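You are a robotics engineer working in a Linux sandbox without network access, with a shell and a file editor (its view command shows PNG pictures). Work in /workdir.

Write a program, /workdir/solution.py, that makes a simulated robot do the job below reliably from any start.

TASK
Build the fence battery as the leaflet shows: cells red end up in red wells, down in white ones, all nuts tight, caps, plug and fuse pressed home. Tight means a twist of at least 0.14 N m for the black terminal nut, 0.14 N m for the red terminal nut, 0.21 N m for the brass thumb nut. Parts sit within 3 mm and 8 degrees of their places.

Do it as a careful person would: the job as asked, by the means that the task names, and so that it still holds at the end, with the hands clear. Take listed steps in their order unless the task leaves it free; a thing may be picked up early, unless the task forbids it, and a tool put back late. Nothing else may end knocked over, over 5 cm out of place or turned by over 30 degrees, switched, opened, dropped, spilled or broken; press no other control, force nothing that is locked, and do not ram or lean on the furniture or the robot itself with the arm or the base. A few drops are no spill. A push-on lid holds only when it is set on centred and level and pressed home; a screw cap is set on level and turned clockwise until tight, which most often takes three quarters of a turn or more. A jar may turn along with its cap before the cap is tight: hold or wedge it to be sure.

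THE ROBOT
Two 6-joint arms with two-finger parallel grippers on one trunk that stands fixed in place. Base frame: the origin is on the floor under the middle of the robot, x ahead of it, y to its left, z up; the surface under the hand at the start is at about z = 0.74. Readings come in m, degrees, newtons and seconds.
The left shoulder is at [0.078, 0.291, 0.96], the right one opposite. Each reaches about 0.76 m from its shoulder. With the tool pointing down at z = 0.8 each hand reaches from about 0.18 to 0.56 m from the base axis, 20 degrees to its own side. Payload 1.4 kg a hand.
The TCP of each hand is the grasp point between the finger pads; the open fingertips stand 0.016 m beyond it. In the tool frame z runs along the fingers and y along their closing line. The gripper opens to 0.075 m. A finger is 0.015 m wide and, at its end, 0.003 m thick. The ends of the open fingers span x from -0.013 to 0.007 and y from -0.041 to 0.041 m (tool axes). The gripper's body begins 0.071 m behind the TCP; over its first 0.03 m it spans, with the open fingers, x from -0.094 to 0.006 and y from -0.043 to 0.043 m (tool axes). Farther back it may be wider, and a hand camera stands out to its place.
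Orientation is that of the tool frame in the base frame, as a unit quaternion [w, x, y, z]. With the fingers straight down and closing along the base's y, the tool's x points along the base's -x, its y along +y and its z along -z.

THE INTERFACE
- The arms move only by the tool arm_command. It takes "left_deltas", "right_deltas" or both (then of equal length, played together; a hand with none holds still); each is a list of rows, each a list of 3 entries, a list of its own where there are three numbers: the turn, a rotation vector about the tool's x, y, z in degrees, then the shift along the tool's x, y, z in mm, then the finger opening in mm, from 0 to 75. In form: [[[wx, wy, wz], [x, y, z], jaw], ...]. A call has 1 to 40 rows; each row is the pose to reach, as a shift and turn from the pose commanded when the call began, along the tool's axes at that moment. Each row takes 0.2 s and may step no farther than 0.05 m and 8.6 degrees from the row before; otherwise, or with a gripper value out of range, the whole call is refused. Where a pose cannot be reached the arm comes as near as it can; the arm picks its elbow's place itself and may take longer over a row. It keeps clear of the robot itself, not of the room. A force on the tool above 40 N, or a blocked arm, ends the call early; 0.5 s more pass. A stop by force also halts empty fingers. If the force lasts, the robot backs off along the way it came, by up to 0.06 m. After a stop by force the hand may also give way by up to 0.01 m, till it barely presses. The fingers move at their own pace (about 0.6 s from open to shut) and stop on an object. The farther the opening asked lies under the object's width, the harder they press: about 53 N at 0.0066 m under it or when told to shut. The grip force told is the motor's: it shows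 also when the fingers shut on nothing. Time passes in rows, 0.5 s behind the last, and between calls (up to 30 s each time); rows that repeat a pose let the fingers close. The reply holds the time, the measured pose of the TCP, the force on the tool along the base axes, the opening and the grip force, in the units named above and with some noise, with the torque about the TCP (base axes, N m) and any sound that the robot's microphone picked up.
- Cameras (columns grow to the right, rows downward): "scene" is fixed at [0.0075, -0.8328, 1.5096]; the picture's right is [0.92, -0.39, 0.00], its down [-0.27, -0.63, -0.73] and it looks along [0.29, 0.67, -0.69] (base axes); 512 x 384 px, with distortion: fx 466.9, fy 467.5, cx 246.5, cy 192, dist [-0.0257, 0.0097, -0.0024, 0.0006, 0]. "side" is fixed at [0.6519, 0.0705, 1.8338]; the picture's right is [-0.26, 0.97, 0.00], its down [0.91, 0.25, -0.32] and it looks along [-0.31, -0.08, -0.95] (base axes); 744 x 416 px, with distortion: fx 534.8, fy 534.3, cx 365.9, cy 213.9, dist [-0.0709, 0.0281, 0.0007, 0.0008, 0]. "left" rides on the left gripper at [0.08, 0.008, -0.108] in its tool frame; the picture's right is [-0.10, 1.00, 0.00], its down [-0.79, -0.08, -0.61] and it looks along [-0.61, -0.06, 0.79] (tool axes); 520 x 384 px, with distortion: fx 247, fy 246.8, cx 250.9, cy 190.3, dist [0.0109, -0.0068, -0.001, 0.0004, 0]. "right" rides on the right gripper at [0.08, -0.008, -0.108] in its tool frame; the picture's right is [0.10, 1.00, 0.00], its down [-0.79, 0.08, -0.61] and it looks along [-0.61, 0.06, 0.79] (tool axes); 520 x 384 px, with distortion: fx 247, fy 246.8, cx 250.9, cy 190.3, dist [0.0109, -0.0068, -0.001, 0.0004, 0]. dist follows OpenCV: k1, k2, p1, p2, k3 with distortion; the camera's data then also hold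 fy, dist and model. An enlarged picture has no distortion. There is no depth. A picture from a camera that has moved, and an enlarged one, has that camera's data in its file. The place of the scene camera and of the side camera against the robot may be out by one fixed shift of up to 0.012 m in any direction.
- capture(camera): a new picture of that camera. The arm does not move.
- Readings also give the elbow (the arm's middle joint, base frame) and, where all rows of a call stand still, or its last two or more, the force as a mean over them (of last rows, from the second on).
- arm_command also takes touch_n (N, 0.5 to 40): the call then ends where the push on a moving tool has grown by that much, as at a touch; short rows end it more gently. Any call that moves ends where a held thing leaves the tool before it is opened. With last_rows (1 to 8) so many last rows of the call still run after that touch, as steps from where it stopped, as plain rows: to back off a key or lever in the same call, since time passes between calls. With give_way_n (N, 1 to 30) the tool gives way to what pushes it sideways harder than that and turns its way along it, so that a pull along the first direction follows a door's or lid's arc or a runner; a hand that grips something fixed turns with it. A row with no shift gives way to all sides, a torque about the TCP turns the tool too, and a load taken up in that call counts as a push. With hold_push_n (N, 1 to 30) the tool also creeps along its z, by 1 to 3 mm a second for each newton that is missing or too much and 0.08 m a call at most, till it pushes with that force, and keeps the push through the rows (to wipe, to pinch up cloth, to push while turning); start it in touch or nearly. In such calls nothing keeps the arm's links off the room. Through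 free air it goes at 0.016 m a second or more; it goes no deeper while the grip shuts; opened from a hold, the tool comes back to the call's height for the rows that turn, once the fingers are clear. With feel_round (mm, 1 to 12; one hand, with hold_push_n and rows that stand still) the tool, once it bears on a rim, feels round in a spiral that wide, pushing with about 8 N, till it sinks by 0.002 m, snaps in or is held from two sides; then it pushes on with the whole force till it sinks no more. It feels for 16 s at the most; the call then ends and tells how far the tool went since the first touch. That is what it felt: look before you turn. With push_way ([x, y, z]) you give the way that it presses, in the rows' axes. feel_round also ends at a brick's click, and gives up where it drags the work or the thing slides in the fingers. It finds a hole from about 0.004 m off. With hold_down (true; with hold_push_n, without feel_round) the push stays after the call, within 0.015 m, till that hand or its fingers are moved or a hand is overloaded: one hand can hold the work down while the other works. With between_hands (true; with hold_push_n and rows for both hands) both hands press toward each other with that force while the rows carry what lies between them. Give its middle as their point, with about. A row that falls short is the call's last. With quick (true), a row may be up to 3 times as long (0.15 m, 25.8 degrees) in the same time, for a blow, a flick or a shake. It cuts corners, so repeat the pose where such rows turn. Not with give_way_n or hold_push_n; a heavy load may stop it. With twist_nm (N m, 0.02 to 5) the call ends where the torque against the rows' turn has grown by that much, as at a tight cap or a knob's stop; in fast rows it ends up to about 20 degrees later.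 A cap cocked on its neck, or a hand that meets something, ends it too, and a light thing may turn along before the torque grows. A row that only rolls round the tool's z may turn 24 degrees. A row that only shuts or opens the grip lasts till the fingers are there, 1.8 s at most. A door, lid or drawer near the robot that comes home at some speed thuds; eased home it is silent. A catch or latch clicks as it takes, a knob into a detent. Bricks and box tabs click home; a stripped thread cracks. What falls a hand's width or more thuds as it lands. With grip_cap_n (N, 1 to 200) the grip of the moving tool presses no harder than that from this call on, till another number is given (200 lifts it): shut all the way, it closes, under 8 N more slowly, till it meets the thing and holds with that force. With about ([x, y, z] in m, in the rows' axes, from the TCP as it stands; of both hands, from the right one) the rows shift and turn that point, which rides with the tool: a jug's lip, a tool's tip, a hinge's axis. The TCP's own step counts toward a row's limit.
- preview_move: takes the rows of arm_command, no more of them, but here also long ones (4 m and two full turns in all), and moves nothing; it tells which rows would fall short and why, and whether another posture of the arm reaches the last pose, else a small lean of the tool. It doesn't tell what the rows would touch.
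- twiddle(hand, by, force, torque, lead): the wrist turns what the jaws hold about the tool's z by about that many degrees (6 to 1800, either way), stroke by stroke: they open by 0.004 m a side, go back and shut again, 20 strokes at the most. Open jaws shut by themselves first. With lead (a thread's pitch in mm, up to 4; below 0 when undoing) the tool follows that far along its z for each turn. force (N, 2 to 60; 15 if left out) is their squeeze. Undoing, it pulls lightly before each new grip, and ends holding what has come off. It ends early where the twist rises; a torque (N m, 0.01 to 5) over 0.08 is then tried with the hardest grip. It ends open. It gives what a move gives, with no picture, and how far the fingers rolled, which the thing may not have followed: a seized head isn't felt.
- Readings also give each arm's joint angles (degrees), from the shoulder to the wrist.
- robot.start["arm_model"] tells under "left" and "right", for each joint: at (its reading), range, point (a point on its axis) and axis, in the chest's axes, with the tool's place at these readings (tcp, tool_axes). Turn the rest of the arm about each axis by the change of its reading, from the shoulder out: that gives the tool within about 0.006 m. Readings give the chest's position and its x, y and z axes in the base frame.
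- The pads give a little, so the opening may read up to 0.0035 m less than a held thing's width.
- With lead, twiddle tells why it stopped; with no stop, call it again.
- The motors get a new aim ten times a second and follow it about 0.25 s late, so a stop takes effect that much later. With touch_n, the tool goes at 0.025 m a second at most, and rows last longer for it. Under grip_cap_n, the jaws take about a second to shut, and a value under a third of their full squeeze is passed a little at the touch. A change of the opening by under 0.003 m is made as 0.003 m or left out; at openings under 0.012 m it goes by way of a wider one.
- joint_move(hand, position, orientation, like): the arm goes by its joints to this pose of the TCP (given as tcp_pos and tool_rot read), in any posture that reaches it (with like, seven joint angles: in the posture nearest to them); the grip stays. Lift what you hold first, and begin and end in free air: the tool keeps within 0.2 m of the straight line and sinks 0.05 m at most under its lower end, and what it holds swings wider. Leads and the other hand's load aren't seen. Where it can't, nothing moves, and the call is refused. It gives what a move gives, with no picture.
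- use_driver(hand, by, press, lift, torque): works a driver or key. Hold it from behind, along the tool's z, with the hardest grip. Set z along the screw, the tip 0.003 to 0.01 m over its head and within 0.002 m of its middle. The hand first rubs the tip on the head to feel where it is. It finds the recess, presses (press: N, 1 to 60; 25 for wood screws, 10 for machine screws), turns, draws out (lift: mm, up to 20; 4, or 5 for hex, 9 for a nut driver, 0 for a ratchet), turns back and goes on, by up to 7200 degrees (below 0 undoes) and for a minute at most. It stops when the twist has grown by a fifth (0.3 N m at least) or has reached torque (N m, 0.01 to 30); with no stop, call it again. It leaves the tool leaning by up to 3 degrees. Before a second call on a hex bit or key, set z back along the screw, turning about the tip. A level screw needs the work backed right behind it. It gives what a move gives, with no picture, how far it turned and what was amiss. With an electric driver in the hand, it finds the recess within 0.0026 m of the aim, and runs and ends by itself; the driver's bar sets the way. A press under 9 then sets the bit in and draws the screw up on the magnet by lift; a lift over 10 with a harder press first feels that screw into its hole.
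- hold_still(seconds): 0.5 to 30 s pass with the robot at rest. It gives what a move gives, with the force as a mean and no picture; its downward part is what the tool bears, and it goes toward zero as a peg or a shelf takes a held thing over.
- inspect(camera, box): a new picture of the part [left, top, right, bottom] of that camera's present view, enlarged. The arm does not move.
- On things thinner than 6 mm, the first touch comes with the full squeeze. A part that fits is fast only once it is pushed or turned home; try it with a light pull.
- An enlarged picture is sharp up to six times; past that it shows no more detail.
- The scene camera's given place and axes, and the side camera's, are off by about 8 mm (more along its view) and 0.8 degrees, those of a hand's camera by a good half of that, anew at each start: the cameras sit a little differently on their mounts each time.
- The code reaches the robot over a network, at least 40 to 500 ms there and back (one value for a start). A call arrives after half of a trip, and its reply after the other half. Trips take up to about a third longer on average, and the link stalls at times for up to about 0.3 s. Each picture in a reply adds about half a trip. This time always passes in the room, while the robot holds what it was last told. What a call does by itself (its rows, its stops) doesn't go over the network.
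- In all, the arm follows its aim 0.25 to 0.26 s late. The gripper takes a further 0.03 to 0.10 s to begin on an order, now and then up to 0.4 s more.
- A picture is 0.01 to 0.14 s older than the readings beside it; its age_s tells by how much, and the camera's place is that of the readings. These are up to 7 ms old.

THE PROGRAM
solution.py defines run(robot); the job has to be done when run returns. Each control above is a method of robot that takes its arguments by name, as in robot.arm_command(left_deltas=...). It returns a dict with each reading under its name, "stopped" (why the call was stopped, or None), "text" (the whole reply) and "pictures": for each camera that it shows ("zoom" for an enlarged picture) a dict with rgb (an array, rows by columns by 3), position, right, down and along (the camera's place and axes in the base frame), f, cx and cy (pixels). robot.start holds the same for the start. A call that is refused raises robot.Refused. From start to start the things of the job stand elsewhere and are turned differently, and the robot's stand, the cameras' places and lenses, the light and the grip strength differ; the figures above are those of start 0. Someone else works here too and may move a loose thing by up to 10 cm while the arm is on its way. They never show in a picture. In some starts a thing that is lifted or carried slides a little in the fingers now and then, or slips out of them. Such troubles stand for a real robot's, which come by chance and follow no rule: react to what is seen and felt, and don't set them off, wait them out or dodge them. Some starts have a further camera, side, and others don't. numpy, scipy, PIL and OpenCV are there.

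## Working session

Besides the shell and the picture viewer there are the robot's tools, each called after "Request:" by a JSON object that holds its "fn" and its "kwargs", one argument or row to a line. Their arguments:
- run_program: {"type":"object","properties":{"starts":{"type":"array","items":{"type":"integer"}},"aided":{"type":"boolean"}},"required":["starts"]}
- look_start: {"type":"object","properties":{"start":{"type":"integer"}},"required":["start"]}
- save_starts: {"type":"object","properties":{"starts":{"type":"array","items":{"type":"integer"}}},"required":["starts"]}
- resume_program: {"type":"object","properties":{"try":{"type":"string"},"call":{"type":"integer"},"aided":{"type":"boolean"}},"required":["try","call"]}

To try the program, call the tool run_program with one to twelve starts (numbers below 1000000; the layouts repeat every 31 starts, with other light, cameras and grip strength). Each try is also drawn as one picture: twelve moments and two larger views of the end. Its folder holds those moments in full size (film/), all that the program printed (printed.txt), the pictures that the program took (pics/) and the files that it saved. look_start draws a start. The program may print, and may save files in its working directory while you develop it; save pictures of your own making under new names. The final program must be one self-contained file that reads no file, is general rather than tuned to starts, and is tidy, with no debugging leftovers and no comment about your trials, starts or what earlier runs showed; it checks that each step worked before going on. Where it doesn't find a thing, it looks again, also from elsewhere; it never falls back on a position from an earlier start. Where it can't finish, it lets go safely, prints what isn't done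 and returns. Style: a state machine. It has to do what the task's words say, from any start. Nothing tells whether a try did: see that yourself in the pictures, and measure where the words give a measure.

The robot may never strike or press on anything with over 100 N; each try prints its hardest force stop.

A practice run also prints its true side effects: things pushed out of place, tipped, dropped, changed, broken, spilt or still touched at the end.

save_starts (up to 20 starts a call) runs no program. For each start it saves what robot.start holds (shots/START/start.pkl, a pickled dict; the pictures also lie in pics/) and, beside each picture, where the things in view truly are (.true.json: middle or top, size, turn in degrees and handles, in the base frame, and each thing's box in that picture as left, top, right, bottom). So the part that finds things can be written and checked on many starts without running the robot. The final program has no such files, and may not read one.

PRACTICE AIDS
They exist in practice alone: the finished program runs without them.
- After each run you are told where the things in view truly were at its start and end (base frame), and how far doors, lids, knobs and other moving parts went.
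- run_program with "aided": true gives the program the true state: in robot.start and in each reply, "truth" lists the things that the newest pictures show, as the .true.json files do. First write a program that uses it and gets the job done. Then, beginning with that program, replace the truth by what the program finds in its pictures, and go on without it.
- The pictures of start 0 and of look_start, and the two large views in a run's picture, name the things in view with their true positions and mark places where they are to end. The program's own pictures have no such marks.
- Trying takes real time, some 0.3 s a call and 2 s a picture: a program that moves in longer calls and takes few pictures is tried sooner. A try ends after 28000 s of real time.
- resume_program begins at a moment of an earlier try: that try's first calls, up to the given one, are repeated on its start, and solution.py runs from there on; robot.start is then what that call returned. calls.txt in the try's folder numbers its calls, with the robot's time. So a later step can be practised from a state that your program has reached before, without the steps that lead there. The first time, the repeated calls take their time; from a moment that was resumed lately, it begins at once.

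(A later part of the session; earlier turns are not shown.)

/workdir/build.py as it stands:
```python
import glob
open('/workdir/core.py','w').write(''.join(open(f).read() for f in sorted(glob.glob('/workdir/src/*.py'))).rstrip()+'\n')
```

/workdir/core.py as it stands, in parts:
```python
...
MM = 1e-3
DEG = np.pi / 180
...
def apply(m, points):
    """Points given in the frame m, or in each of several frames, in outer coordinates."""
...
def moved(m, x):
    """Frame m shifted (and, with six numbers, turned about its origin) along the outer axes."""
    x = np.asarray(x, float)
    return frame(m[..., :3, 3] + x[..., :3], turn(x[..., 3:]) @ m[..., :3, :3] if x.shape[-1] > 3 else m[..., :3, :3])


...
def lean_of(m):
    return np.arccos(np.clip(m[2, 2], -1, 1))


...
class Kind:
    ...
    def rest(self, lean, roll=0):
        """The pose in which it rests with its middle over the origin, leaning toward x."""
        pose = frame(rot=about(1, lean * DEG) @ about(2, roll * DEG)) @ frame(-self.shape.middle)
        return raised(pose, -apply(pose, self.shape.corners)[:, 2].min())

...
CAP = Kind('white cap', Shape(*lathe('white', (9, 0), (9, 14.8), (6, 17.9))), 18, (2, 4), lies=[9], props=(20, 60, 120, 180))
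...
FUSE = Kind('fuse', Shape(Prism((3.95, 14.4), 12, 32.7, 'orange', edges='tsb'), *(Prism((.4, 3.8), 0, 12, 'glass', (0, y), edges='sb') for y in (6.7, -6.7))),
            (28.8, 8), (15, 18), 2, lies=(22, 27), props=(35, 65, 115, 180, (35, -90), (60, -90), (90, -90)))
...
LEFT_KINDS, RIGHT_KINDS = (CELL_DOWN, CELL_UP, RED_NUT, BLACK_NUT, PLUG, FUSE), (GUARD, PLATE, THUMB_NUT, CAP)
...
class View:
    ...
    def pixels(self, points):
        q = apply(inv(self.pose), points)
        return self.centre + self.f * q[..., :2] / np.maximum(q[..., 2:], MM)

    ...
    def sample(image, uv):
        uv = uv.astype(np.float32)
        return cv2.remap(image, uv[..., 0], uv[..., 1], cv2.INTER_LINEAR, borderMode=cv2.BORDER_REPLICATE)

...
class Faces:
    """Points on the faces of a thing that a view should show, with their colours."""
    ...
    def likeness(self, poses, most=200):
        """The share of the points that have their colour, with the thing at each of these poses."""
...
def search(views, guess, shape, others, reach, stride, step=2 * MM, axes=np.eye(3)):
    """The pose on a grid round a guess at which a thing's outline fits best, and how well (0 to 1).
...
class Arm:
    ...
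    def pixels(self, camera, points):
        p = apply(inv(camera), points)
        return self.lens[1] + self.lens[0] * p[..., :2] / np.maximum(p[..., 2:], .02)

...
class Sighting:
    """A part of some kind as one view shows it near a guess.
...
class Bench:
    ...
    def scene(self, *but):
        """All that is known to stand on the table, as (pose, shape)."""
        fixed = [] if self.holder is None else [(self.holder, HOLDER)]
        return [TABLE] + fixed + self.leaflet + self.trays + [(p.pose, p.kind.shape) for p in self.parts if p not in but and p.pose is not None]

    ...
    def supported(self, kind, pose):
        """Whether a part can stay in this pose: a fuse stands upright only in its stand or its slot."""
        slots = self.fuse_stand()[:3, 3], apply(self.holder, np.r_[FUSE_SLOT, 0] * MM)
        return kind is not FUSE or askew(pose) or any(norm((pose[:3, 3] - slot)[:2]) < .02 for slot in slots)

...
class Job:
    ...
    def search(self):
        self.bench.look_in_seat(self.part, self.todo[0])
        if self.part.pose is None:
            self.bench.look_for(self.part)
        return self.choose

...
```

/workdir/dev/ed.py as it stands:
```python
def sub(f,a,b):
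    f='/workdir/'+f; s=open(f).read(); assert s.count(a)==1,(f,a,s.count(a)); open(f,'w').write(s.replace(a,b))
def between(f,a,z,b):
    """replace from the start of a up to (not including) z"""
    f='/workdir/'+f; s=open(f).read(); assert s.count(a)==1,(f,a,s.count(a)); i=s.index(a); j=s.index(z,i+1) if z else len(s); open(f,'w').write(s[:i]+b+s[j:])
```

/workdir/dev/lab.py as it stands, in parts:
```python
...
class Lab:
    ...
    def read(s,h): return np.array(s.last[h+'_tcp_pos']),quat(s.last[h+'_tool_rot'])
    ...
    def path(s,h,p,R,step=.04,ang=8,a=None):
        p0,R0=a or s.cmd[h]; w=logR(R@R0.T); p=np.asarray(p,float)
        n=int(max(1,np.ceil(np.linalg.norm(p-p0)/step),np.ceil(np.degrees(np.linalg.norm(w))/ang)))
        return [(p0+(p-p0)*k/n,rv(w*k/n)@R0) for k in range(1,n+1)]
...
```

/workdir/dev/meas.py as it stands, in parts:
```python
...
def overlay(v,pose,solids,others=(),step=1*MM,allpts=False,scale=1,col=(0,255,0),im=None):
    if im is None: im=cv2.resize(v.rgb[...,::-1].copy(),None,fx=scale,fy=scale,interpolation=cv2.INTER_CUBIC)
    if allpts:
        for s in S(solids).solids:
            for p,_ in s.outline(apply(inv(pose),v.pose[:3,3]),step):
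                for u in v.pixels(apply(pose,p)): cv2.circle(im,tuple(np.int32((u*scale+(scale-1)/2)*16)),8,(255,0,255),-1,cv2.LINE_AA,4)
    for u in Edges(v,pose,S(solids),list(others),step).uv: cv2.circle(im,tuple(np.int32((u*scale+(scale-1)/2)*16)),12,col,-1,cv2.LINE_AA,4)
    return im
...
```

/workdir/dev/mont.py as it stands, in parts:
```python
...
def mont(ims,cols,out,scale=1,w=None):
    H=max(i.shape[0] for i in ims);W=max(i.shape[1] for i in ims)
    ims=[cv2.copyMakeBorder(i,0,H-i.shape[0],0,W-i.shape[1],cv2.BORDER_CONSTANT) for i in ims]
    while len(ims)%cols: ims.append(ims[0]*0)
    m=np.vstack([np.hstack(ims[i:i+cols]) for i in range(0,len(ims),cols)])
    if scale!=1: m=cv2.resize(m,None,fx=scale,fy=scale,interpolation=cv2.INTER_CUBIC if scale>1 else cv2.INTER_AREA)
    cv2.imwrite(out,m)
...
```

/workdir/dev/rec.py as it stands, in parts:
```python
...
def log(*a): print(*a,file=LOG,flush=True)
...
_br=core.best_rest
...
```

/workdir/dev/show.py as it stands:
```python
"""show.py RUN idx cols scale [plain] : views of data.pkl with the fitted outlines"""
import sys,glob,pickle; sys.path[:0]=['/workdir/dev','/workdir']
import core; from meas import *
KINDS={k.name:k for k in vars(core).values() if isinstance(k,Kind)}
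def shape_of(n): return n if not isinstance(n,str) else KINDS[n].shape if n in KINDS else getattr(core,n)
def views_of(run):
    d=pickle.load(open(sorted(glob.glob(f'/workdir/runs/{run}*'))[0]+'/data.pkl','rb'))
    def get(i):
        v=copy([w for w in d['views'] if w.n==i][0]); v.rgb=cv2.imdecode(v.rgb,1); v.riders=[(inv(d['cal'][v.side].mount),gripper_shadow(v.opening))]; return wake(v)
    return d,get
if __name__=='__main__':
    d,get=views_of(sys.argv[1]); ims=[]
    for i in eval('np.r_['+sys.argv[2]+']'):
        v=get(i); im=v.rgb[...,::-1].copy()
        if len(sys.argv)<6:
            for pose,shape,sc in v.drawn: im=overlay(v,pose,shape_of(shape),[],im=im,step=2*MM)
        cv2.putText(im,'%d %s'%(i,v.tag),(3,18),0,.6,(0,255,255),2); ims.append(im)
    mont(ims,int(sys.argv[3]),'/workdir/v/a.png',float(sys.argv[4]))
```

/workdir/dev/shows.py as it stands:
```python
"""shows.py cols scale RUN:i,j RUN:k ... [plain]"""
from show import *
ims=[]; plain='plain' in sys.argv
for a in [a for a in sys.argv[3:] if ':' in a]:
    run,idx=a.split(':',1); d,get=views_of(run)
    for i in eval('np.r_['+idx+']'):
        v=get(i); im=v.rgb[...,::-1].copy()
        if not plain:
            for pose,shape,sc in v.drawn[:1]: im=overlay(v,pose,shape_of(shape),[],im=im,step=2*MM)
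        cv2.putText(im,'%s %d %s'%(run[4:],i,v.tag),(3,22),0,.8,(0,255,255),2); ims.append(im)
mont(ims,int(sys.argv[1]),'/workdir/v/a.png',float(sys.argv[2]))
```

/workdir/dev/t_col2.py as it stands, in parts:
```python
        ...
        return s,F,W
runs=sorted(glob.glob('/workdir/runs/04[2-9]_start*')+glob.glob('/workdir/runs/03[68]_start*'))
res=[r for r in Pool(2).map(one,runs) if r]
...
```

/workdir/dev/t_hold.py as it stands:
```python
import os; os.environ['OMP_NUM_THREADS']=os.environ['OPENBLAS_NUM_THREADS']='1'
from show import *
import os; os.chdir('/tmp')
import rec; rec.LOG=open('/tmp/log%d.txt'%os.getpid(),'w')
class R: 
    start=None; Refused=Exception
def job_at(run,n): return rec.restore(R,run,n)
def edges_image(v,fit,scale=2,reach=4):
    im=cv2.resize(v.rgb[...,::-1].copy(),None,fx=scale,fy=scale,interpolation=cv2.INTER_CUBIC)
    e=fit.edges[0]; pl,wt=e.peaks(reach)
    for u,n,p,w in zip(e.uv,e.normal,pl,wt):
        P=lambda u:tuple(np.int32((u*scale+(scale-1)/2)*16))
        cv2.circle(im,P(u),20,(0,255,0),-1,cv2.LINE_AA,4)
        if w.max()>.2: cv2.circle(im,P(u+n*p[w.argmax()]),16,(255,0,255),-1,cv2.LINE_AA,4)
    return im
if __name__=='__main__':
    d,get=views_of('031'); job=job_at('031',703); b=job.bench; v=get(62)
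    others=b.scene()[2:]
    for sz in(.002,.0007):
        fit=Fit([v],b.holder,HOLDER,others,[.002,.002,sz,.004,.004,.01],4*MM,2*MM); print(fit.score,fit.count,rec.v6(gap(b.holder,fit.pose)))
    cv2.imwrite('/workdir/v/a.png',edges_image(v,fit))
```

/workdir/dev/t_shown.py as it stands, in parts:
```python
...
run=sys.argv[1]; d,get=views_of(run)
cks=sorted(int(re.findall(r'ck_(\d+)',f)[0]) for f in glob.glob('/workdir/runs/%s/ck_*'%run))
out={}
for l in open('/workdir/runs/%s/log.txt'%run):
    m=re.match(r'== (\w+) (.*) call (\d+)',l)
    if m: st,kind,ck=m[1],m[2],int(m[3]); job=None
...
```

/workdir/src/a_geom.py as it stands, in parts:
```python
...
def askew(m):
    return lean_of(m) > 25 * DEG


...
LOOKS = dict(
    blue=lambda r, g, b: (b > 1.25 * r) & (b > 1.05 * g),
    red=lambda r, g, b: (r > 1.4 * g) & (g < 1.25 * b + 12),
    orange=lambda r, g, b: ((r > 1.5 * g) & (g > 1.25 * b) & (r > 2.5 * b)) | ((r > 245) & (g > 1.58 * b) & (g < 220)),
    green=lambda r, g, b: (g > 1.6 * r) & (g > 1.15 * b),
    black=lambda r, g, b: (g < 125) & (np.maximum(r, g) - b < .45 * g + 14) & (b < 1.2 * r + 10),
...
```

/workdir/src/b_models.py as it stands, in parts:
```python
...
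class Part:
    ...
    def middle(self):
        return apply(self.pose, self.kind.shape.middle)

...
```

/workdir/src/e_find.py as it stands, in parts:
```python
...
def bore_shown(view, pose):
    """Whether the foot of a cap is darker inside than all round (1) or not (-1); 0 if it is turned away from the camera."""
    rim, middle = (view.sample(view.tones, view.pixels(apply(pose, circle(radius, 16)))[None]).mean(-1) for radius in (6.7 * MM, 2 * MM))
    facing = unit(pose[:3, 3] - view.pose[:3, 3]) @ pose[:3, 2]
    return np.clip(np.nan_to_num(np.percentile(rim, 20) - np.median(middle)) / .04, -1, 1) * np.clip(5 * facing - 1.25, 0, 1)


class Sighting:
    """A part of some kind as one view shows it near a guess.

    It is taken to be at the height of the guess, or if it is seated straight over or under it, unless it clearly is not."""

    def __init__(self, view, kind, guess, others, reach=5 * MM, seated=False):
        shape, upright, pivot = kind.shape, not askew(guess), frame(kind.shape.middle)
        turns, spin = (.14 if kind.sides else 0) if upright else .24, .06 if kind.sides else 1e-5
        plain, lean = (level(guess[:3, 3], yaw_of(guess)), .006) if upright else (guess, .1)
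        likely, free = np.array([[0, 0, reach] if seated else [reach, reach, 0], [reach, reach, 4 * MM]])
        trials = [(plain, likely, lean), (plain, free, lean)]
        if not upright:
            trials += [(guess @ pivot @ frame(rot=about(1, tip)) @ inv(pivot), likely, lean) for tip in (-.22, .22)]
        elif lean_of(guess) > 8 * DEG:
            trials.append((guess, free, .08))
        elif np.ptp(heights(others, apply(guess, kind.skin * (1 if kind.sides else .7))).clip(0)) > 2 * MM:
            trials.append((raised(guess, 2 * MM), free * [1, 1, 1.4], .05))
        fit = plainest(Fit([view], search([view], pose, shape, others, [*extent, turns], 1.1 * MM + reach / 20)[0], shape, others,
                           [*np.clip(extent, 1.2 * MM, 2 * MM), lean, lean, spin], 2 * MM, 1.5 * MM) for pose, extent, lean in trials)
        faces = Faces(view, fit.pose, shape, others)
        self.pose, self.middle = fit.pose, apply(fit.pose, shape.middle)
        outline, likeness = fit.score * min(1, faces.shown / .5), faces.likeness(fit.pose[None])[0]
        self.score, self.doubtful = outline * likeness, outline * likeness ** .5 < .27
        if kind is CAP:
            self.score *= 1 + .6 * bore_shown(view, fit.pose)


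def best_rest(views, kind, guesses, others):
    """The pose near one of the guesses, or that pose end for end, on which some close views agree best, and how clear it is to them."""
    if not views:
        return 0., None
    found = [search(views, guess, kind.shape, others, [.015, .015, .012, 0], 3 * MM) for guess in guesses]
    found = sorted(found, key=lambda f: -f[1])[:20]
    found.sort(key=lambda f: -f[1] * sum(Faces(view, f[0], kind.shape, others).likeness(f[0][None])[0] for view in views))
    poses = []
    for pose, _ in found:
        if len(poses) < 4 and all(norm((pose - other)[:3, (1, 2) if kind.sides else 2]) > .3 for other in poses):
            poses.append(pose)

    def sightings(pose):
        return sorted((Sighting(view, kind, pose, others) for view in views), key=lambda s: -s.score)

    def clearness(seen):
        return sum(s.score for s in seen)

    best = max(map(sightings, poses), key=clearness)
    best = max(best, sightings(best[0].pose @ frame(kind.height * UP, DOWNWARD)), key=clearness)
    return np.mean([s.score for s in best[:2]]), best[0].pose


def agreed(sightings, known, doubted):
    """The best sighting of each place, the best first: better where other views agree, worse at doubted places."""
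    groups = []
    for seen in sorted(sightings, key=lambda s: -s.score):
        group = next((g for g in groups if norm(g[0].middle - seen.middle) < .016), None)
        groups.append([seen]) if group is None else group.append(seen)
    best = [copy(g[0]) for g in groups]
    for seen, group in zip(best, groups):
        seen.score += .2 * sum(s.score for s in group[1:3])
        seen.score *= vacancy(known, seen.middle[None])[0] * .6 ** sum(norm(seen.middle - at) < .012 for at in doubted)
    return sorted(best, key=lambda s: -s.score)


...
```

View /workdir/runs/052_start80/film.png

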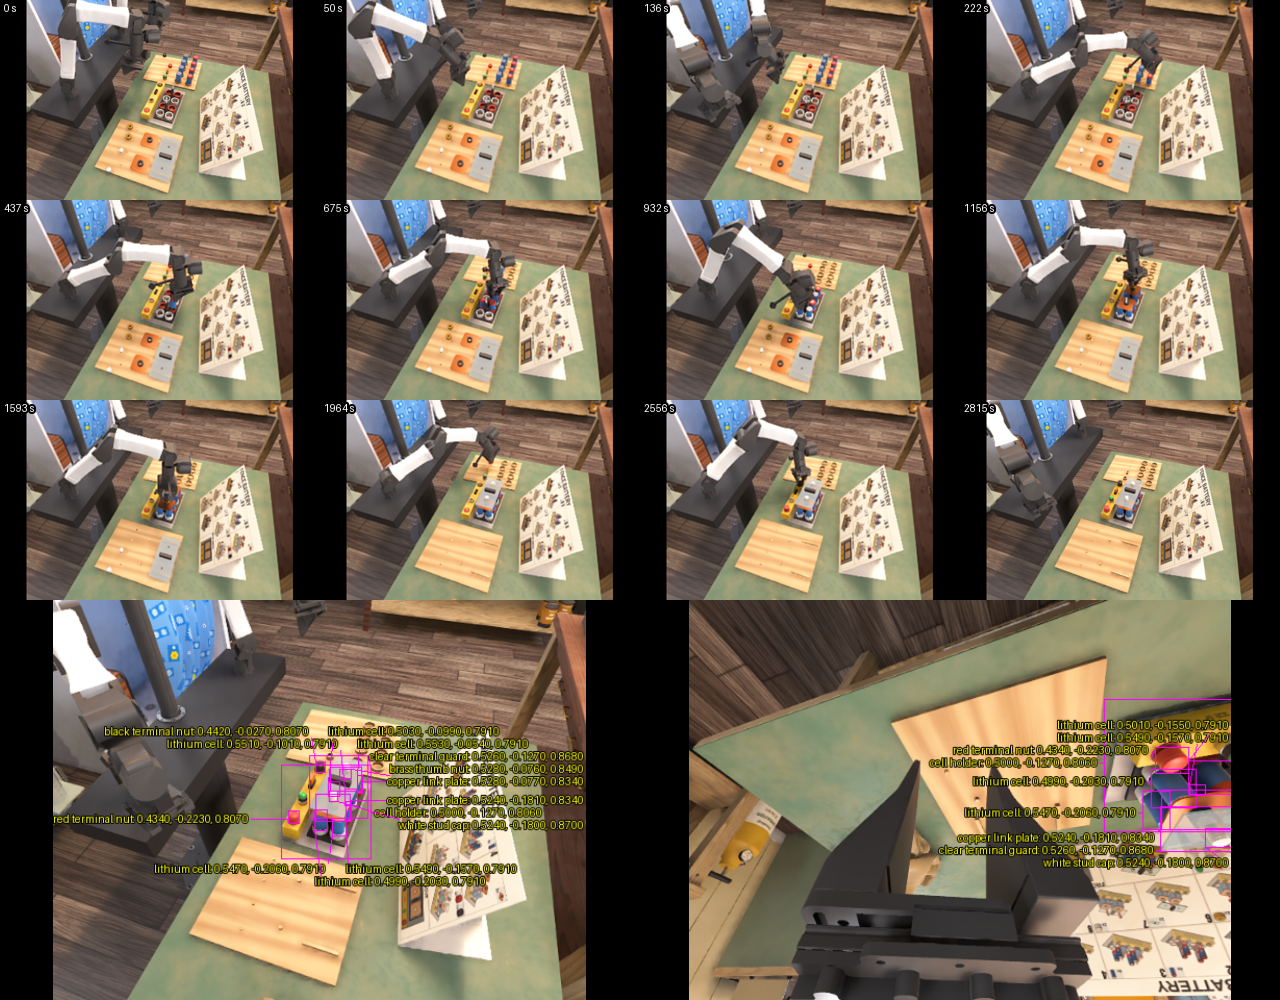

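```bash
cd /workdir; grep -B12 -A3 "TROUBLE" runs/052_start80/log.txt | cut -c1-140; echo; grep -B9 -A12 "TROUBLE" runs/052_start71/log.txt | cut -c1-140
```

```text
== approach cell, red end up call 111 t 200 cpu 28
  plan cell, red end up right final cost 1.7 tilt 41 open 52 rel 46 head 30>36 sweep 0 hold 54.0
  anchor right adrift False [-0.2 -0.3  0.   0.   0.  -0. ] dt 0.8
  sight 51 0.60 (fit 0.42) [-3.3  6.2  3.   2.5  7.7  0.2]
== choose cell, red end up call 115 t 218 cpu 29
== approach cell, red end up call 115 t 218 cpu 29
  plan cell, red end up right final cost 2.5 tilt 40 open 52 rel 46 head 30>36 sweep 0 hold 54.5
  anchor right adrift False [-0.   0.1  0.   0.  -0.   0. ] dt 0.9
  sight 52 0.72 (fit 0.78) [-2.4  3.3  1.5 -0.   0.3 -0. ]
== grasp cell, red end up call 118 t 222 cpu 29
  glide [ 2.3 -1.3 -4.7 -0.1  0.1 -0.2] F [ 2.5  1.6 -0.5]
  sight 53 0.71 (fit 0.76) [ 1.  -1.1  1.7  0.  -0.1 -0. ]
TROUBLE the fingers did not get round the cell, red end up
== recover cell, red end up call 128 t 251 cpu 30
  anchor right adrift False [-0.5  0.5 -0.1  0.   0.   0.1] dt 0.9
  glide [ 5.9  3.6 11.6  0.9 -1.3 -0. ] F [ 1.  -0.1  0.2]
--
  holder 449 0.57 n718 [1.6 1.1 1.8 0.1 0.2 0.2]
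  sight 450 0.56 (fit 0.59) [ 0.3  0.7  1.1 -0.1  1.5 -0.6]
  RESTING [ 0.3  0.7  0.6 -0.2 -0.2 -0.2]
== choose plug call 1196 t 2674 cpu 132
== approach plug call 1196 t 2674 cpu 132
  plan plug right final cost 0.3 tilt 15 open 44 rel 38 head 40>-4 sweep 0 hold 15.8
  anchor right adrift False [ 2.4 -2.5 -0.1  0.   0.  -0.6] dt 0.9
  sight 451 0.34 (fit 0.52) [ 3.3  2.2  1.5 -0.2 -0.  -0. ]
== grasp plug call 1200 t 2690 cpu 132
  glide [-1.4 -1.1 -4.5 -0.2  0.4 -0.1] F [-1.4 -0.5 -0.7]
  sight 452 0.50 (fit 0.57) [-2.7  1.4  1.1  0.   0.   0. ]
  shut 25.3 0N [ 0.2 -0.2  0.2 -0.1 -0.1 -0. ]
TROUBLE the fingers did not close on the plug as they should
== recover plug call 1211 t 2719 cpu 133
  anchor right adrift False [-0.1  0.  -0.  -0.   0.   0. ] dt 0.9
  glide [ 1.4 -0.1  2.   0.2 -0.2 -0. ] F [-0.4 -1.   0. ]

== set_down white cap call 799 t 1637 cpu 134
  inhand 330 0.31 0.22 n58 [ 0.5 -0.1 -0.4 -0.   1.3 -0. ] y -0.0 open 15.6 slant -42
  glide [ 1.6  0.9  4.9 -0.5 -0.1  0.4] F [-0.5  0.8  3.2]
  glide [ 1.2 -0.3 -1.1 -0.1 -0.1  0.1] F [-0.4 -0.8 -0.7]
== choose white cap call 807 t 1661 cpu 134
== approach white cap call 807 t 1661 cpu 134
  plan white cap right final cost 0.9 tilt 19 open 38 rel 32 head -19>25 sweep 0 hold 5.8
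  anchor right adrift False [-3.   1.1 -2.7  0.1  0.2 -0. ] dt 0.9
  sight 331 0.13 (fit 0.23) [-6.3 -6.2 -0.3 -8.2  5.1  0. ]
TROUBLE the white cap is not where it was seen
== recover white cap call 810 t 1668 cpu 135
  anchor right adrift False [ 0.5 -0.4  0.  -0.1 -0.1 -0. ] dt 1.1
  glide [-0.2  0.1 -0.7 -0.   0.  -0.1] F [-0.2 -0.7 -0.1]
== choose white cap call 813 t 1674 cpu 135
== search white cap call 813 t 1674 cpu 135
  locate white cap scores 0.54 0.43 0.15 (array([ -68., -361.,   18.]), 75)
  locate cpu 5.4
  rest [339, 340, 341] 0.73 cpu 4.1
  EXAMINED [ 379. -434.  758.] lean 92 None
== choose white cap call 833 t 1711 cpu 145
== approach white cap call 833 t 1711 cpu 145
  rest [342, 343, 344] 0.72 cpu 4.2
```

```bash
cd /workdir; grep -n "EXAMINED \[ 313" -B4 -A12 runs/052_start71/log.txt | cut -c1-140; grep -A12 "did not close on the plug" runs/052_start80/log.txt | tail -9| cut -c1-140;  cd dev; python3 shows.py 4 .66 052_start71:324,325,326,327,328,329,330,331 052_start80:51,53,451,452
```

```text
730-  RESTING [ 0.5 -0.3  0.4  0.2 -0.1  0.3]
731-== choose white cap call 784 t 1600 cpu 129
732-== approach white cap call 784 t 1600 cpu 129
733-  rest [324, 325, 326] 0.49 cpu 3.9
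734:  EXAMINED [ 313. -538.  753.] lean 46 None
735-  plan white cap right via cost 1.8 tilt 3 open 38 rel 32 head -86>60 sweep 0 hold 4.8
736-  anchor right adrift False [ 0.1  0.   0.1 -0.  -0.   0. ] dt 0.8
737-  sight 327 0.33 (fit 0.26) [ 0.2  1.5 -0.1  0.5 -0.9  0.9]
738-== grasp white cap call 793 t 1624 cpu 134
739-  glide [ 0.3 -0.1  0.5  0.1 -0.1  0. ] F [-0.8  0.8 -0.2]
740-  sight 328 0.39 (fit 0.34) [ 0.3  5.  -0.9  5.8 -0.4  8.8]
741-  shut 16.0 50N [-0.1  0.2  0.1  0.   0.   0. ]
742-  glide [-1.   0.4 -2.3  0.3  0.1  0.2] F [-0.3  0.2 -1. ]
743-  inhand 329 0.35 0.26 n48 [ 0.7  0.1  1.4 -0.   1.8 -0. ] y 0.1 open 15.6 slant -43
744-== onward white cap call 799 t 1637 cpu 134
745-== set_down white cap call 799 t 1637 cpu 134
746-  inhand 330 0.31 0.22 n58 [ 0.5 -0.1 -0.4 -0.   1.3 -0. ] y -0.0 open 15.6 slant -42
== choose plug call 1214 t 2725 cpu 133
== approach plug call 1214 t 2725 cpu 133
  plan plug right final cost 0.5 tilt 20 open 44 rel 38 head 90>6 sweep 0 hold 16.4
  anchor right adrift False [ 0.7  0.6  0.1  0.1 -0.2 -0. ] dt 0.8
  sight 453 0.51 (fit 0.54) [-0.1  0.   1.3 -2.1 -0.2  0. ]
== grasp plug call 1217 t 2730 cpu 133
  glide [ 1.   1.1  0.3  0.1 -0.   0. ] F [1.5 2.5 0.1]
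  sight 454 0.43 (fit 0.41) [-1.3  1.4  1.1  2.1  0.2  0. ]
  shut 22.6 55N [-0.2 -0.2  0.1  0.   0.1 -0. ]
```

View /workdir/v/a.png

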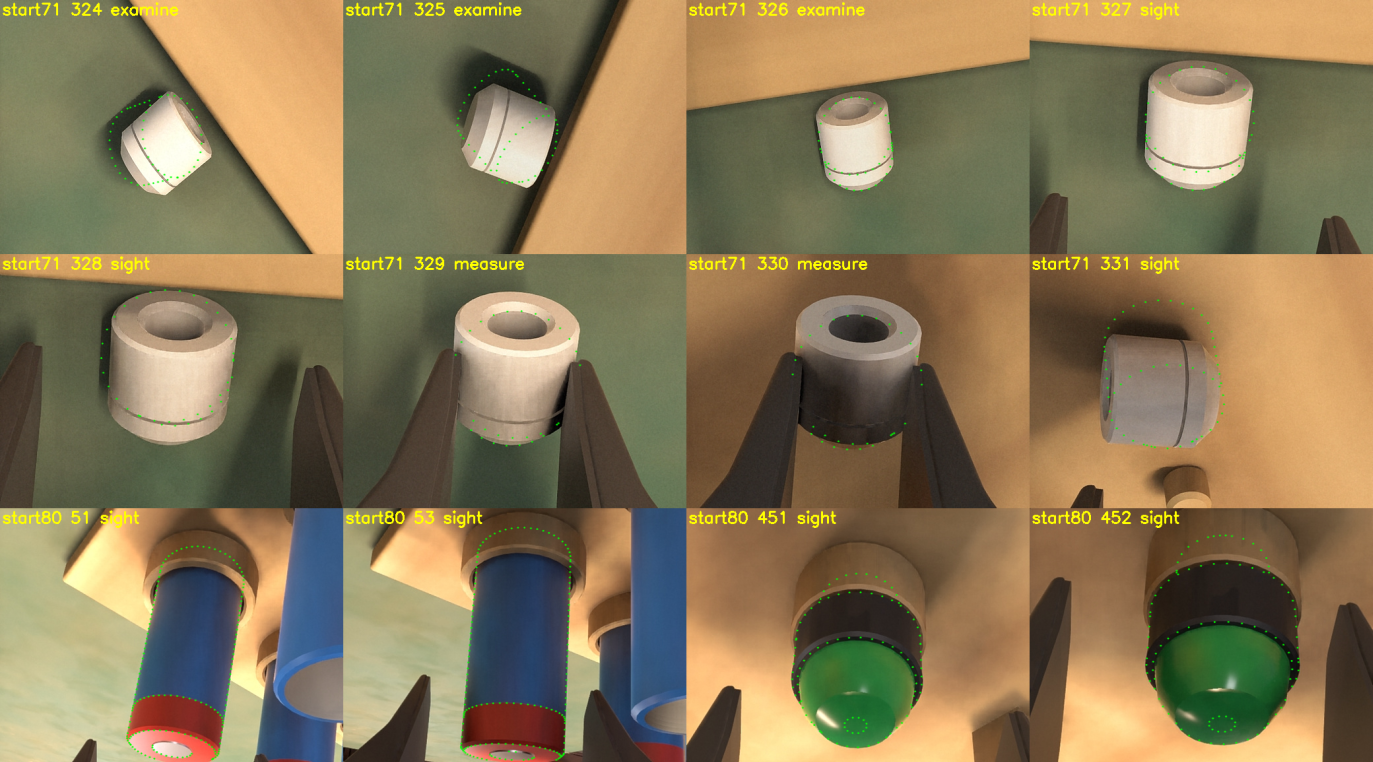

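```bash
cd /workdir/dev; cat > t_cap2.py <<'E'
from t_hold import *
run,ck,idx=sys.argv[1].split(':'); idx=eval('['+idx+']')
d,get=views_of(run); job=job_at(run,int(ck)); b=job.bench; part=job.part; vs=[get(i) for i in idx]; kind=part.kind; others=b.scene(part)
print('start',part.middle*1e3,lean_of(part.pose)/DEG)
foot=np.r_[part.middle[:2],apply(part.pose,kind.shape.corners)[:,2].min()]
G_=[part.pose]+[moved(r,foot) for r in kind.standing+kind.fallen+kind.propped]; print(len(G_))
found=[search(vs,g,kind.shape,others,[.015,.015,.012,0],3*MM) for g in G_]
found=sorted(found,key=lambda f:-f[1])[:24]
for p,s in found:
    lk=sum(Faces(v,p,kind.shape,others).likeness(p[None])[0] for v in vs)
    ss=[Sighting(v,kind,p,others) for v in vs]
    print('%.2f like %.2f'%(s,lk),(apply(p,kind.shape.middle)*1e3).round(),'lean %.0f az %.0f'%(lean_of(p)/DEG,np.arctan2(p[1,2],p[0,2])/DEG),['%.2f/%.2f'%(x.score,x.fit) for x in ss])
E
timeout 500 python3 t_cap2.py 052_start71:784:324,325,326; sed -n '/^class Kind/,/^class Part/p' ../src/b_models.py
```

```text
start [ 314.15 -537.6   749.71] 86.31698808249766
83
0.92 like 2.78 [ 314. -538.  752.] lean 20 az -180 ['0.31/0.33', '0.16/0.23', '0.27/0.23']
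0.92 like 2.71 [ 314. -538.  749.] lean 60 az 105 ['0.45/0.48', '0.38/0.38', '0.54/0.43']
0.88 like 2.77 [ 314. -538.  749.] lean 180 az 180 ['0.13/0.38', '0.10/0.25', '0.18/0.42']
0.87 like 2.77 [ 314. -538.  752.] lean 0 az 0 ['0.29/0.32', '0.21/0.26', '0.28/0.29']
0.86 like 2.80 [ 314. -538.  752.] lean 20 az -135 ['0.29/0.30', '0.24/0.26', '0.27/0.26']
0.84 like 2.71 [ 314. -538.  749.] lean 60 az 90 ['0.43/0.49', '0.40/0.40', '0.50/0.47']
0.84 like 2.81 [ 314. -538.  752.] lean 20 az 135 ['0.27/0.34', '0.22/0.24', '0.36/0.29']
0.84 like 2.81 [ 314. -538.  749.] lean 90 az 90 ['0.42/0.49', '0.43/0.49', '0.61/0.49']
0.82 like 2.65 [ 314. -538.  755.] lean 20 az -90 ['0.29/0.32', '0.26/0.26', '0.45/0.47']
0.82 like 2.78 [ 314. -538.  753.] lean 86 az -86 ['0.69/0.68', '0.65/0.65', '0.35/0.48']
0.82 like 2.66 [ 314. -538.  752.] lean 20 az 0 ['0.29/0.34', '0.20/0.21', '0.39/0.39']
0.81 like 2.79 [ 314. -538.  749.] lean 90 az 105 ['0.42/0.42', '0.42/0.26', '0.61/0.49']
0.80 like 2.70 [ 314. -538.  749.] lean 60 az 120 ['0.43/0.50', '0.37/0.38', '0.40/0.44']
0.80 like 2.66 [ 314. -538.  749.] lean 20 az 45 ['0.36/0.41', '0.18/0.25', '0.34/0.40']
0.80 like 2.74 [ 314. -538.  752.] lean 60 az -90 ['0.64/0.60', '0.45/0.49', '0.54/0.40']
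0.80 like 2.72 [ 314. -538.  752.] lean 90 az -180 ['0.37/0.38', '0.18/0.25', '0.32/0.27']
0.79 like 2.64 [ 314. -538.  752.] lean 20 az -45 ['0.30/0.22', '0.18/0.27', '0.43/0.44']
0.79 like 2.70 [ 314. -538.  752.] lean 60 az -105 ['0.63/0.61', '0.45/0.50', '0.36/0.63']
0.79 like 2.72 [ 314. -538.  748.] lean 120 az 90 ['0.55/0.36', '0.19/0.34', '0.45/0.33']
0.79 like 2.72 [ 314. -538.  748.] lean 120 az 105 ['0.55/0.37', '0.18/0.22', '0.48/0.32']
0.78 like 2.78 [ 314. -538.  752.] lean 20 az 90 ['0.30/0.26', '0.22/0.28', '0.47/0.47']
0.78 like 2.76 [ 314. -538.  752.] lean 90 az -90 ['0.69/0.42', '0.66/0.64', '0.35/0.47']
0.78 like 2.78 [ 314. -538.  752.] lean 90 az -75 ['0.69/0.41', '0.67/0.66', '0.35/0.49']
0.77 like 2.65 [ 314. -538.  752.] lean 60 az 0 ['0.24/0.32', '0.27/0.30', '0.23/0.23']
class Kind:
    """A kind of part, standing as it is fitted, with its foot at the origin.

    widths: its width between the fingers, for a round grip one number, else one for each quarter turn of the hand.
    holds: the heights above its foot to which the fingertips may come down, the best first.
    sides: how many ways round it fits; 0 for any.
    lies: if it can fall over, how far from its foot it may then be gripped, the best first.
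    props: further ways in which it may come to rest after a fall, as a lean and a roll about its axis.
    perch: how high its rests hold it over the tray."""

    def __init__(self, name, shape, widths, holds, sides=0, weight=0., lies=(), props=(), perch=0.):
        self.name, self.shape, self.widths, self.holds = name, shape, widths, np.array(holds) * MM
        self.sides, self.weight, self.height = sides, weight, shape.corners[:, 2].max()
        self.skin = np.vstack([shape.corners] + [p for solid in shape.solids for p, _ in solid.outline(UP, 6 * MM)])
        turns = np.arange(0, 360 / sides, 10) * DEG if sides else [0.]
        self.standing = [level(perch * MM * UP, yaw) for yaw in turns]
        self.waists = np.array(lies) * MM
        self.fallen = self.leaning(90) if lies else []
        self.propped = [pose for prop in props for pose in self.leaning(*np.ravel(prop))]

    def rest(self, lean, roll=0):
        """The pose in which it rests with its middle over the origin, leaning toward x."""
        pose = frame(rot=about(1, lean * DEG) @ about(2, roll * DEG)) @ frame(-self.shape.middle)
        return raised(pose, -apply(pose, self.shape.corners)[:, 2].min())

    def leaning(self, lean, roll=0):
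        """The poses in which it leans that far, in all directions that look different."""
        step = 15 if self.sides or 30 < lean < 150 else 360 if lean == 180 else 45
        return list(level([0, 0, 0], np.arange(0, 360, step) * DEG) @ self.rest(lean, roll))


def lathe(colour, *profile, hole=0):
    """The solids of a turned part, from pairs of radius and height."""
    return [Prism(r0, z0, z1, colour, hole=hole, top=r1, edges='tsb' if z0 == profile[0][1] else 'ts')
            for (r0, z0), (r1, z1) in zip(profile, profile[1:])]


def cell(name, low, high, split, disc):
    return Kind(name, Shape(Prism(16, .9, split, low, edges='sb'), *lathe(high, (16, split), (16, 68.5), (15, 69.5)),
                            Prism(disc, 0, 70, 'steel', edges='t')), 32, (50, 55, 59), weight=1.4, lies=(45, 35, 54, 25, 16),
                props=(15, 35, 55, 76, 104))


def terminal_nut(colour):
    return Kind(colour + ' terminal nut', Shape(*lathe(colour, (13.5, .4), (13.5, 14.5), (12.55, 19.1), (8.9, 21.25))),
                27, (1.5, 5), lies=[9], props=(16, 65, 115, 155, 180))


CORNER = [(37.25, 28, 0), (36.5, 31.6, 0), (34.5, 34.5, 0), (31.6, 36.5, 0), (28, 37.25, 0)]
SHEET = np.array([np.vstack(apply(level(z * UP, np.arange(4) * np.pi / 2), CORNER)) for z in (0, 2)])
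SHEET_EDGES = np.stack([SHEET, np.roll(SHEET, 1, 1)], 2).reshape(-1, 2, 3)

CELL_UP = cell('cell, red end up', 'blue', 'red', 57.9, 6.9)
CELL_DOWN = cell('cell, red end down', 'red', 'blue', 11.2, 13.9)
PLATE = Kind('link plate', Shape(Hull(np.vstack(SHEET), 'copper', SHEET_EDGES), Prism(13.05, 2, 16, 'black', hole=(6.25, 6.25), edges='tsbh')),
             26, (2.5, 4.5), 4, 1.2)
THUMB_NUT = Kind('brass thumb nut', Shape(*lathe('brass', (13.35, 0), (14, .55), (14, 13.42), (13.44, 14), hole=4.8)), 28, (1.5, 4),
                 weight=.6, lies=[7], props=(16, 35, 65))
GUARD = Kind('guard', Shape(Prism((44, 100), 0, 4, 'glass', edges='t'), Prism((26, 7.5), 4, 24, 'black', edges='tsb'),
                            *(Prism(4.9, 0, 4.1, 'wood', (0, y), edges='t') for y in (52, -52))), (16, 52), (6,), 2, 1., perch=7)
CAP = Kind('white cap', Shape(*lathe('white', (9, 0), (9, 14.8), (6, 17.9))), 18, (2, 4), lies=[9], props=(20, 60, 120, 180))
BLACK_NUT, RED_NUT = terminal_nut('black'), terminal_nut('red')
FUSE = Kind('fuse', Shape(Prism((3.95, 14.4), 12, 32.7, 'orange', edges='tsb'), *(Prism((.4, 3.8), 0, 12, 'glass', (0, y), edges='sb') for y in (6.7, -6.7))),
            (28.8, 8), (15, 18), 2, lies=(22, 27), props=(35, 65, 115, 180, (35, -90), (60, -90), (90, -90)))
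PLUG = Kind('plug', Shape(*lathe('brass', (6.8, 0), (8, 1.4), (8, 12.5)), *lathe('black', (12, 12.5), (12, 23.9)),
                          *lathe('green', (11, 23.9), (9.95, 28.7), (7.05, 33.3), (2, 34.6))), 24, (14, 16),
            lies=[18], props=(20, 45, 68, 112, 135, 160))
LEFT_KINDS, RIGHT_KINDS = (CELL_DOWN, CELL_UP, RED_NUT, BLACK_NUT, PLUG, FUSE), (GUARD, PLATE, THUMB_NUT, CAP)


class Part:
```

```bash
cd /workdir/dev; cp ../src/e_find.py /tmp/e_old.py; python3 - <<'E'
from ed import *
between('src/e_find.py','''    found = [search(views, guess, kind.shape, others, [.015, .015, .012, 0], 3 * MM) for guess in guesses]''','''    def sightings(pose):''','''    shape, poses = kind.shape, []
    found = sorted((search(views, guess, shape, others, [.015, .015, .012, 0], 3 * MM) for guess in guesses), key=lambda f: -f[1])

    def promise(pose):
        return sum(search([view], pose, shape, others, [.004, .004, 0, 0], shape.radius / 12)[1]
                   * Faces(view, pose, shape, others).likeness(pose[None])[0] for view in views)

    for pose in sorted((pose for pose, _ in found[:30]), key=promise, reverse=True):
        if len(poses) < 5 and all(norm((pose - other)[:3, (1, 2) if kind.sides else 2]) > .3 for other in poses):
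            poses.append(pose)

''')
E
cd ..; python3 build.py; cd dev; cat > t_rest.py <<'E'
from t_hold import *
import re,glob,pickle,core,time
from multiprocessing import Pool
ns=dict(vars(core)); src=open('/tmp/e_old.py').read(); exec(src[src.index('def best_rest'):src.index('def agreed')],ns); old=ns['best_rest']
def cases():
    for run in sorted(glob.glob('/workdir/runs/04[2-9]_start*')+glob.glob('/workdir/runs/05[2-9]_start*')):
        cks=sorted(int(re.findall(r'ck_(\d+)',f)[0]) for f in glob.glob(run+'/ck_*')); n=0
        if not os.path.exists(run+'/log.txt'): continue
        for l in open(run+'/log.txt'):
            m=re.match(r'== (\w+) (.*) call (\d+)',l)
            if m: st,ck=m[1],int(m[3])
            m=re.match(r'  rest (\[.*\]) ([\d.]+)',l)
            if m and ck in cks and st=='approach' and len(eval(m[1]))>1: yield os.path.basename(run),ck,eval(m[1])
def one(c):
    run,ck,idx=c
    try:
        d,get=views_of(run); job=job_at(run,ck); b=job.bench; part=job.part; vs=[get(i) for i in idx]
    except Exception as e: return None
    kind=next(k for k in LEFT_KINDS+RIGHT_KINDS if k.name==part.kind.name); others=b.scene(part)
    if part.pose is None: return None
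    foot=np.r_[part.middle[:2],apply(part.pose,kind.shape.corners)[:,2].min()]
    G_=[g for g in [part.pose]+[moved(r,foot) for r in kind.standing+kind.fallen+kind.propped] if b.supported(kind,g)]
    (s0,p0),(s1,p1)=old(vs,kind,G_,others),rec._br(vs,kind,G_,others)
    ang=np.arccos(min(1,p0[:3,2]@p1[:3,2]))/DEG
    r='%s %d %s %s old %.2f/%.0f new %.2f/%.0f ang %.0f'%(run,ck,idx,kind.name[:12],s0,lean_of(p0)/DEG,s1,lean_of(p1)/DEG,ang)
    print(r,file=open('/tmp/rest.txt','a')); return r
C=list(cases()); print(len(C)); open('/tmp/rest.txt','w')
import random; random.seed(1); random.shuffle(C); C=[c for c in C if c[0]=='052_start71']+C[:int(sys.argv[1])]
Pool(2).map(one,C,1)
E
timeout 570 python3 t_rest.py 70; wc -l /tmp/rest.txt; awk '$NF>8' /tmp/rest.txt
```

```text
41
43 /tmp/rest.txt
052_start71 784 [324, 325, 326] white cap old 0.49/46 new 0.67/87 ang 133
052_start71 784 [324, 325, 326] white cap old 0.49/46 new 0.67/87 ang 133
049_start34 550 [243, 244, 245] cell, red en old 0.01/103 new 0.01/101 ang 145
044_start3 206 [85, 86, 87] fuse old 0.68/84 new 0.67/86 ang 170
044_start7 462 [214, 215, 216] fuse old 0.44/60 new 0.43/31 ang 47
049_start40 715 [297, 298, 299] white cap old 0.46/46 new 0.61/87 ang 133
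```

```bash
cd /workdir/dev; cat > t_rest2.py <<'E'
from t_hold import *
import core
ns=dict(vars(core)); src=open('/tmp/e_old.py').read(); exec(src[src.index('def best_rest'):src.index('def agreed')],ns); old=ns['best_rest']
ims=[]
for a in sys.argv[1:]:
    run,ck,idx=a.split(':'); idx=eval('['+idx+']'); ck=int(ck)
    d,get=views_of(run); job=job_at(run,ck); b=job.bench; part=job.part; vs=[get(i) for i in idx]
    kind=next(k for k in LEFT_KINDS+RIGHT_KINDS if k.name==part.kind.name); others=b.scene(part)
    foot=np.r_[part.middle[:2],apply(part.pose,kind.shape.corners)[:,2].min()]
    G_=[g for g in [part.pose]+[moved(r,foot) for r in kind.standing+kind.fallen+kind.propped] if b.supported(kind,g)]
    for f in (old,rec._br):
        s,p=f(vs,kind,G_,others); ss=[Sighting(v,kind,p,others) for v in vs]; print(run,'%.2f'%s,['%.2f/%.2f'%(x.score,x.fit) for x in ss])
        for v,x in zip(vs,ss): ims.append(overlay(v,x.pose,kind.shape,[],im=v.rgb[...,::-1].copy(),step=MM))
mont(ims,6,'/workdir/v/a.png',.5)
E
python3 t_rest2.py 044_start3:206:85,86,87 044_start7:462:214,215,216
```

```text
044_start3 0.68 ['0.64/0.47', '0.50/0.80', '0.81/0.81']
044_start3 0.67 ['0.62/0.57', '0.42/0.72', '0.64/0.54']
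044_start7 0.44 ['0.41/0.41', '0.48/0.41', '0.37/0.45']
044_start7 0.43 ['0.53/0.41', '0.32/0.29', '0.20/0.27']
```

View /workdir/v/a.png

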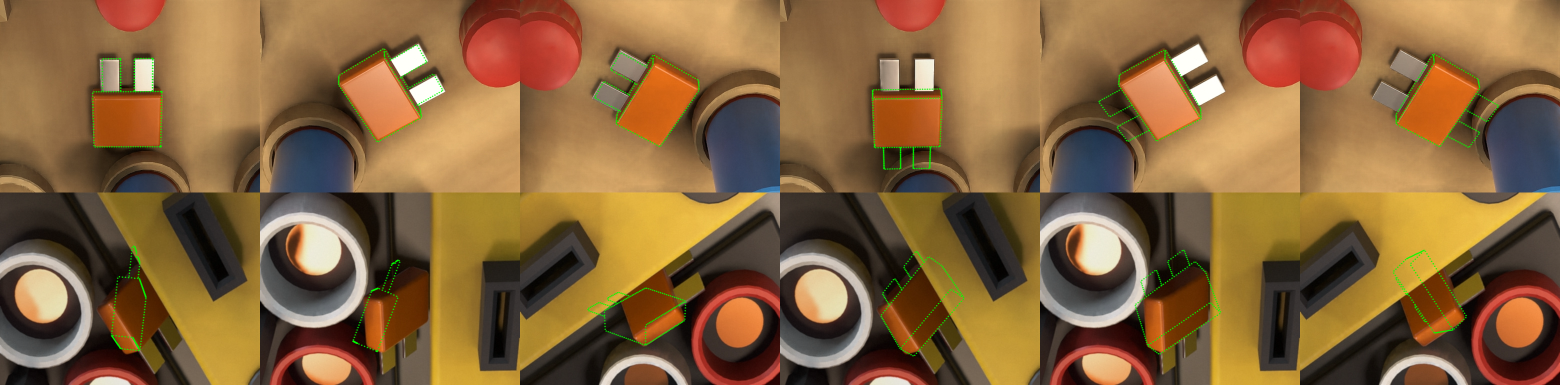

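```bash
cd /workdir/dev; python3 - <<'E'
from ed import *
between('src/e_find.py','''    shape, poses = kind.shape, []
''','''    def sightings(pose):''','''    shape, poses = kind.shape, []
    found = sorted((search(views, guess, shape, others, [.015, .015, .012, 0], 3 * MM) for guess in guesses), key=lambda f: -f[1])[:30]
    likeness = np.array([[Faces(view, pose, shape, others).likeness(pose[None])[0] for view in views] for pose, _ in found])
    rough = [[score] for _, score in found]
    fine = [[search([view], pose, shape, others, [.004, .004, 0, 0], shape.radius / 12)[1] for view in views] for pose, _ in found]
    for k in np.transpose([np.argsort(-(likeness * scores).sum(1)) for scores in (rough, fine)]).ravel():
        if len(poses) < 8 and all(norm((found[k][0] - other)[:3, (1, 2) if kind.sides else 2]) > .3 for other in poses):
            poses.append(found[k][0])

''')
E
cd ..; python3 build.py; cd dev; timeout 575 python3 t_rest.py 70; wc -l /tmp/rest.txt; awk '$NF>8' /tmp/rest.txt
```

```text
41
43 /tmp/rest.txt
052_start71 784 [324, 325, 326] white cap old 0.49/46 new 0.67/87 ang 133
052_start71 784 [324, 325, 326] white cap old 0.49/46 new 0.67/87 ang 133
049_start34 550 [243, 244, 245] cell, red en old 0.01/103 new 0.01/90 ang 162
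044_start3 206 [85, 86, 87] fuse old 0.68/84 new 0.67/86 ang 170
049_start34 491 [217, 218, 219] cell, red en old 0.01/79 new 0.01/70 ang 11
049_start40 715 [297, 298, 299] white cap old 0.46/46 new 0.61/87 ang 133
```

```bash
cd /workdir/dev; python3 - <<'E'
from ed import *
sub('src/e_find.py','''class Sighting:''','''def blades_shown(view, pose):
    """Whether a fallen fuse shows bare metal at its foot (1) rather than beyond its top (-1)."""
    spots = np.array([[(0, y, end + z) for y in (-6.7, 6.7) for z in (3, 6, 9)] for end in (0, 32.7)]) * MM
    foot, top = LOOKS['white'](*np.moveaxis(view.sample(view.smooth, view.pixels(apply(pose, spots))), -1, 0)).mean(1)
    return (foot - top) * askew(pose)


class Sighting:''')
sub('src/e_find.py','''        if kind is CAP:
            self.score *= 1 + .6 * bore_shown(view, fit.pose)
''','''        self.score *= 1 + (.6 * bore_shown(view, fit.pose) if kind is CAP else .3 * blades_shown(view, fit.pose) if kind is FUSE else 0)
''')
E
cd ..; grep -n "^def apply" -A5 src/a_geom.py; grep -n "def askew" -A3 src/*.py; python3 build.py; cd dev; timeout 575 python3 t_rest.py 70; wc -l /tmp/rest.txt; awk '$NF>8 || /fuse/' /tmp/rest.txt
```

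```text
57:def apply(m, points):
58-    """Points given in the frame m, or in each of several frames, in outer coordinates."""
59-    points = np.asarray(points)
60-    if m.ndim == 2:
61-        return (points.reshape(-1, 3) @ m[:3, :3].T + m[:3, 3]).reshape(points.shape)
62-    turned = (m[..., :3, :3].reshape(-1, 3) @ points.reshape(-1, 3).T).reshape(m.shape[:-2] + (3, -1))
src/a_geom.py:93:def askew(m):
src/a_geom.py-94-    return lean_of(m) > 25 * DEG
src/a_geom.py-95-
src/a_geom.py-96-
41
43 /tmp/rest.txt
052_start71 784 [324, 325, 326] white cap old 0.49/46 new 0.67/87 ang 133
043_start3 146 [64, 65, 66] fuse old 0.85/114 new 0.84/114 ang 1
044_start5 146 [61, 62, 63] fuse old 0.71/35 new 0.71/35 ang 0
052_start71 784 [324, 325, 326] white cap old 0.49/46 new 0.67/87 ang 133
043_start7 154 [65, 66, 67] fuse old 0.65/92 new 0.65/92 ang 0
044_start3 167 [70, 71, 72] fuse old 0.82/93 new 0.82/93 ang 0
044_start7 287 [129, 130, 131] fuse old 0.44/78 new 0.47/84 ang 7
043_start7 179 [72, 73, 74] fuse old 0.79/91 new 0.79/91 ang 0
047_start7 244 [16, 17, 18] fuse old 0.79/92 new 0.79/92 ang 0
049_start34 550 [243, 244, 245] cell, red en old 0.01/103 new 0.01/90 ang 162
047_start7 268 [23, 24, 25] fuse old 0.77/92 new 0.77/92 ang 0
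044_start3 206 [85, 86, 87] fuse old 0.89/84 new 0.89/84 ang 0
044_start7 462 [214, 215, 216] fuse old 0.44/60 new 0.44/60 ang 0
044_start5 193 [82, 83, 84] fuse old 0.58/35 new 0.58/35 ang 0
046_start7 241 [14, 15, 16] fuse old 0.81/92 new 0.91/90 ang 2
044_start5 156 [65, 66, 67] fuse old 0.67/35 new 0.67/35 ang 0
044_start5 213 [87, 88, 89] fuse old 0.73/31 new 0.73/31 ang 0
043_start3 155 [68, 69, 70] fuse old 0.74/112 new 0.74/112 ang 0
044_start5 184 [78, 79, 80] fuse old 0.62/35 new 0.62/35 ang 0
049_start34 491 [217, 218, 219] cell, red en old 0.01/79 new 0.01/70 ang 11
049_start40 715 [297, 298, 299] white cap old 0.46/46 new 0.61/87 ang 133
043_start7 290 [104, 105, 106] fuse old 0.80/90 new 0.80/90 ang 0
044_start5 224 [91, 92, 93] fuse old 0.67/30 new 0.67/30 ang 0
044_start3 146 [64, 65, 66] fuse old 0.79/87 new 0.79/87 ang 0
```

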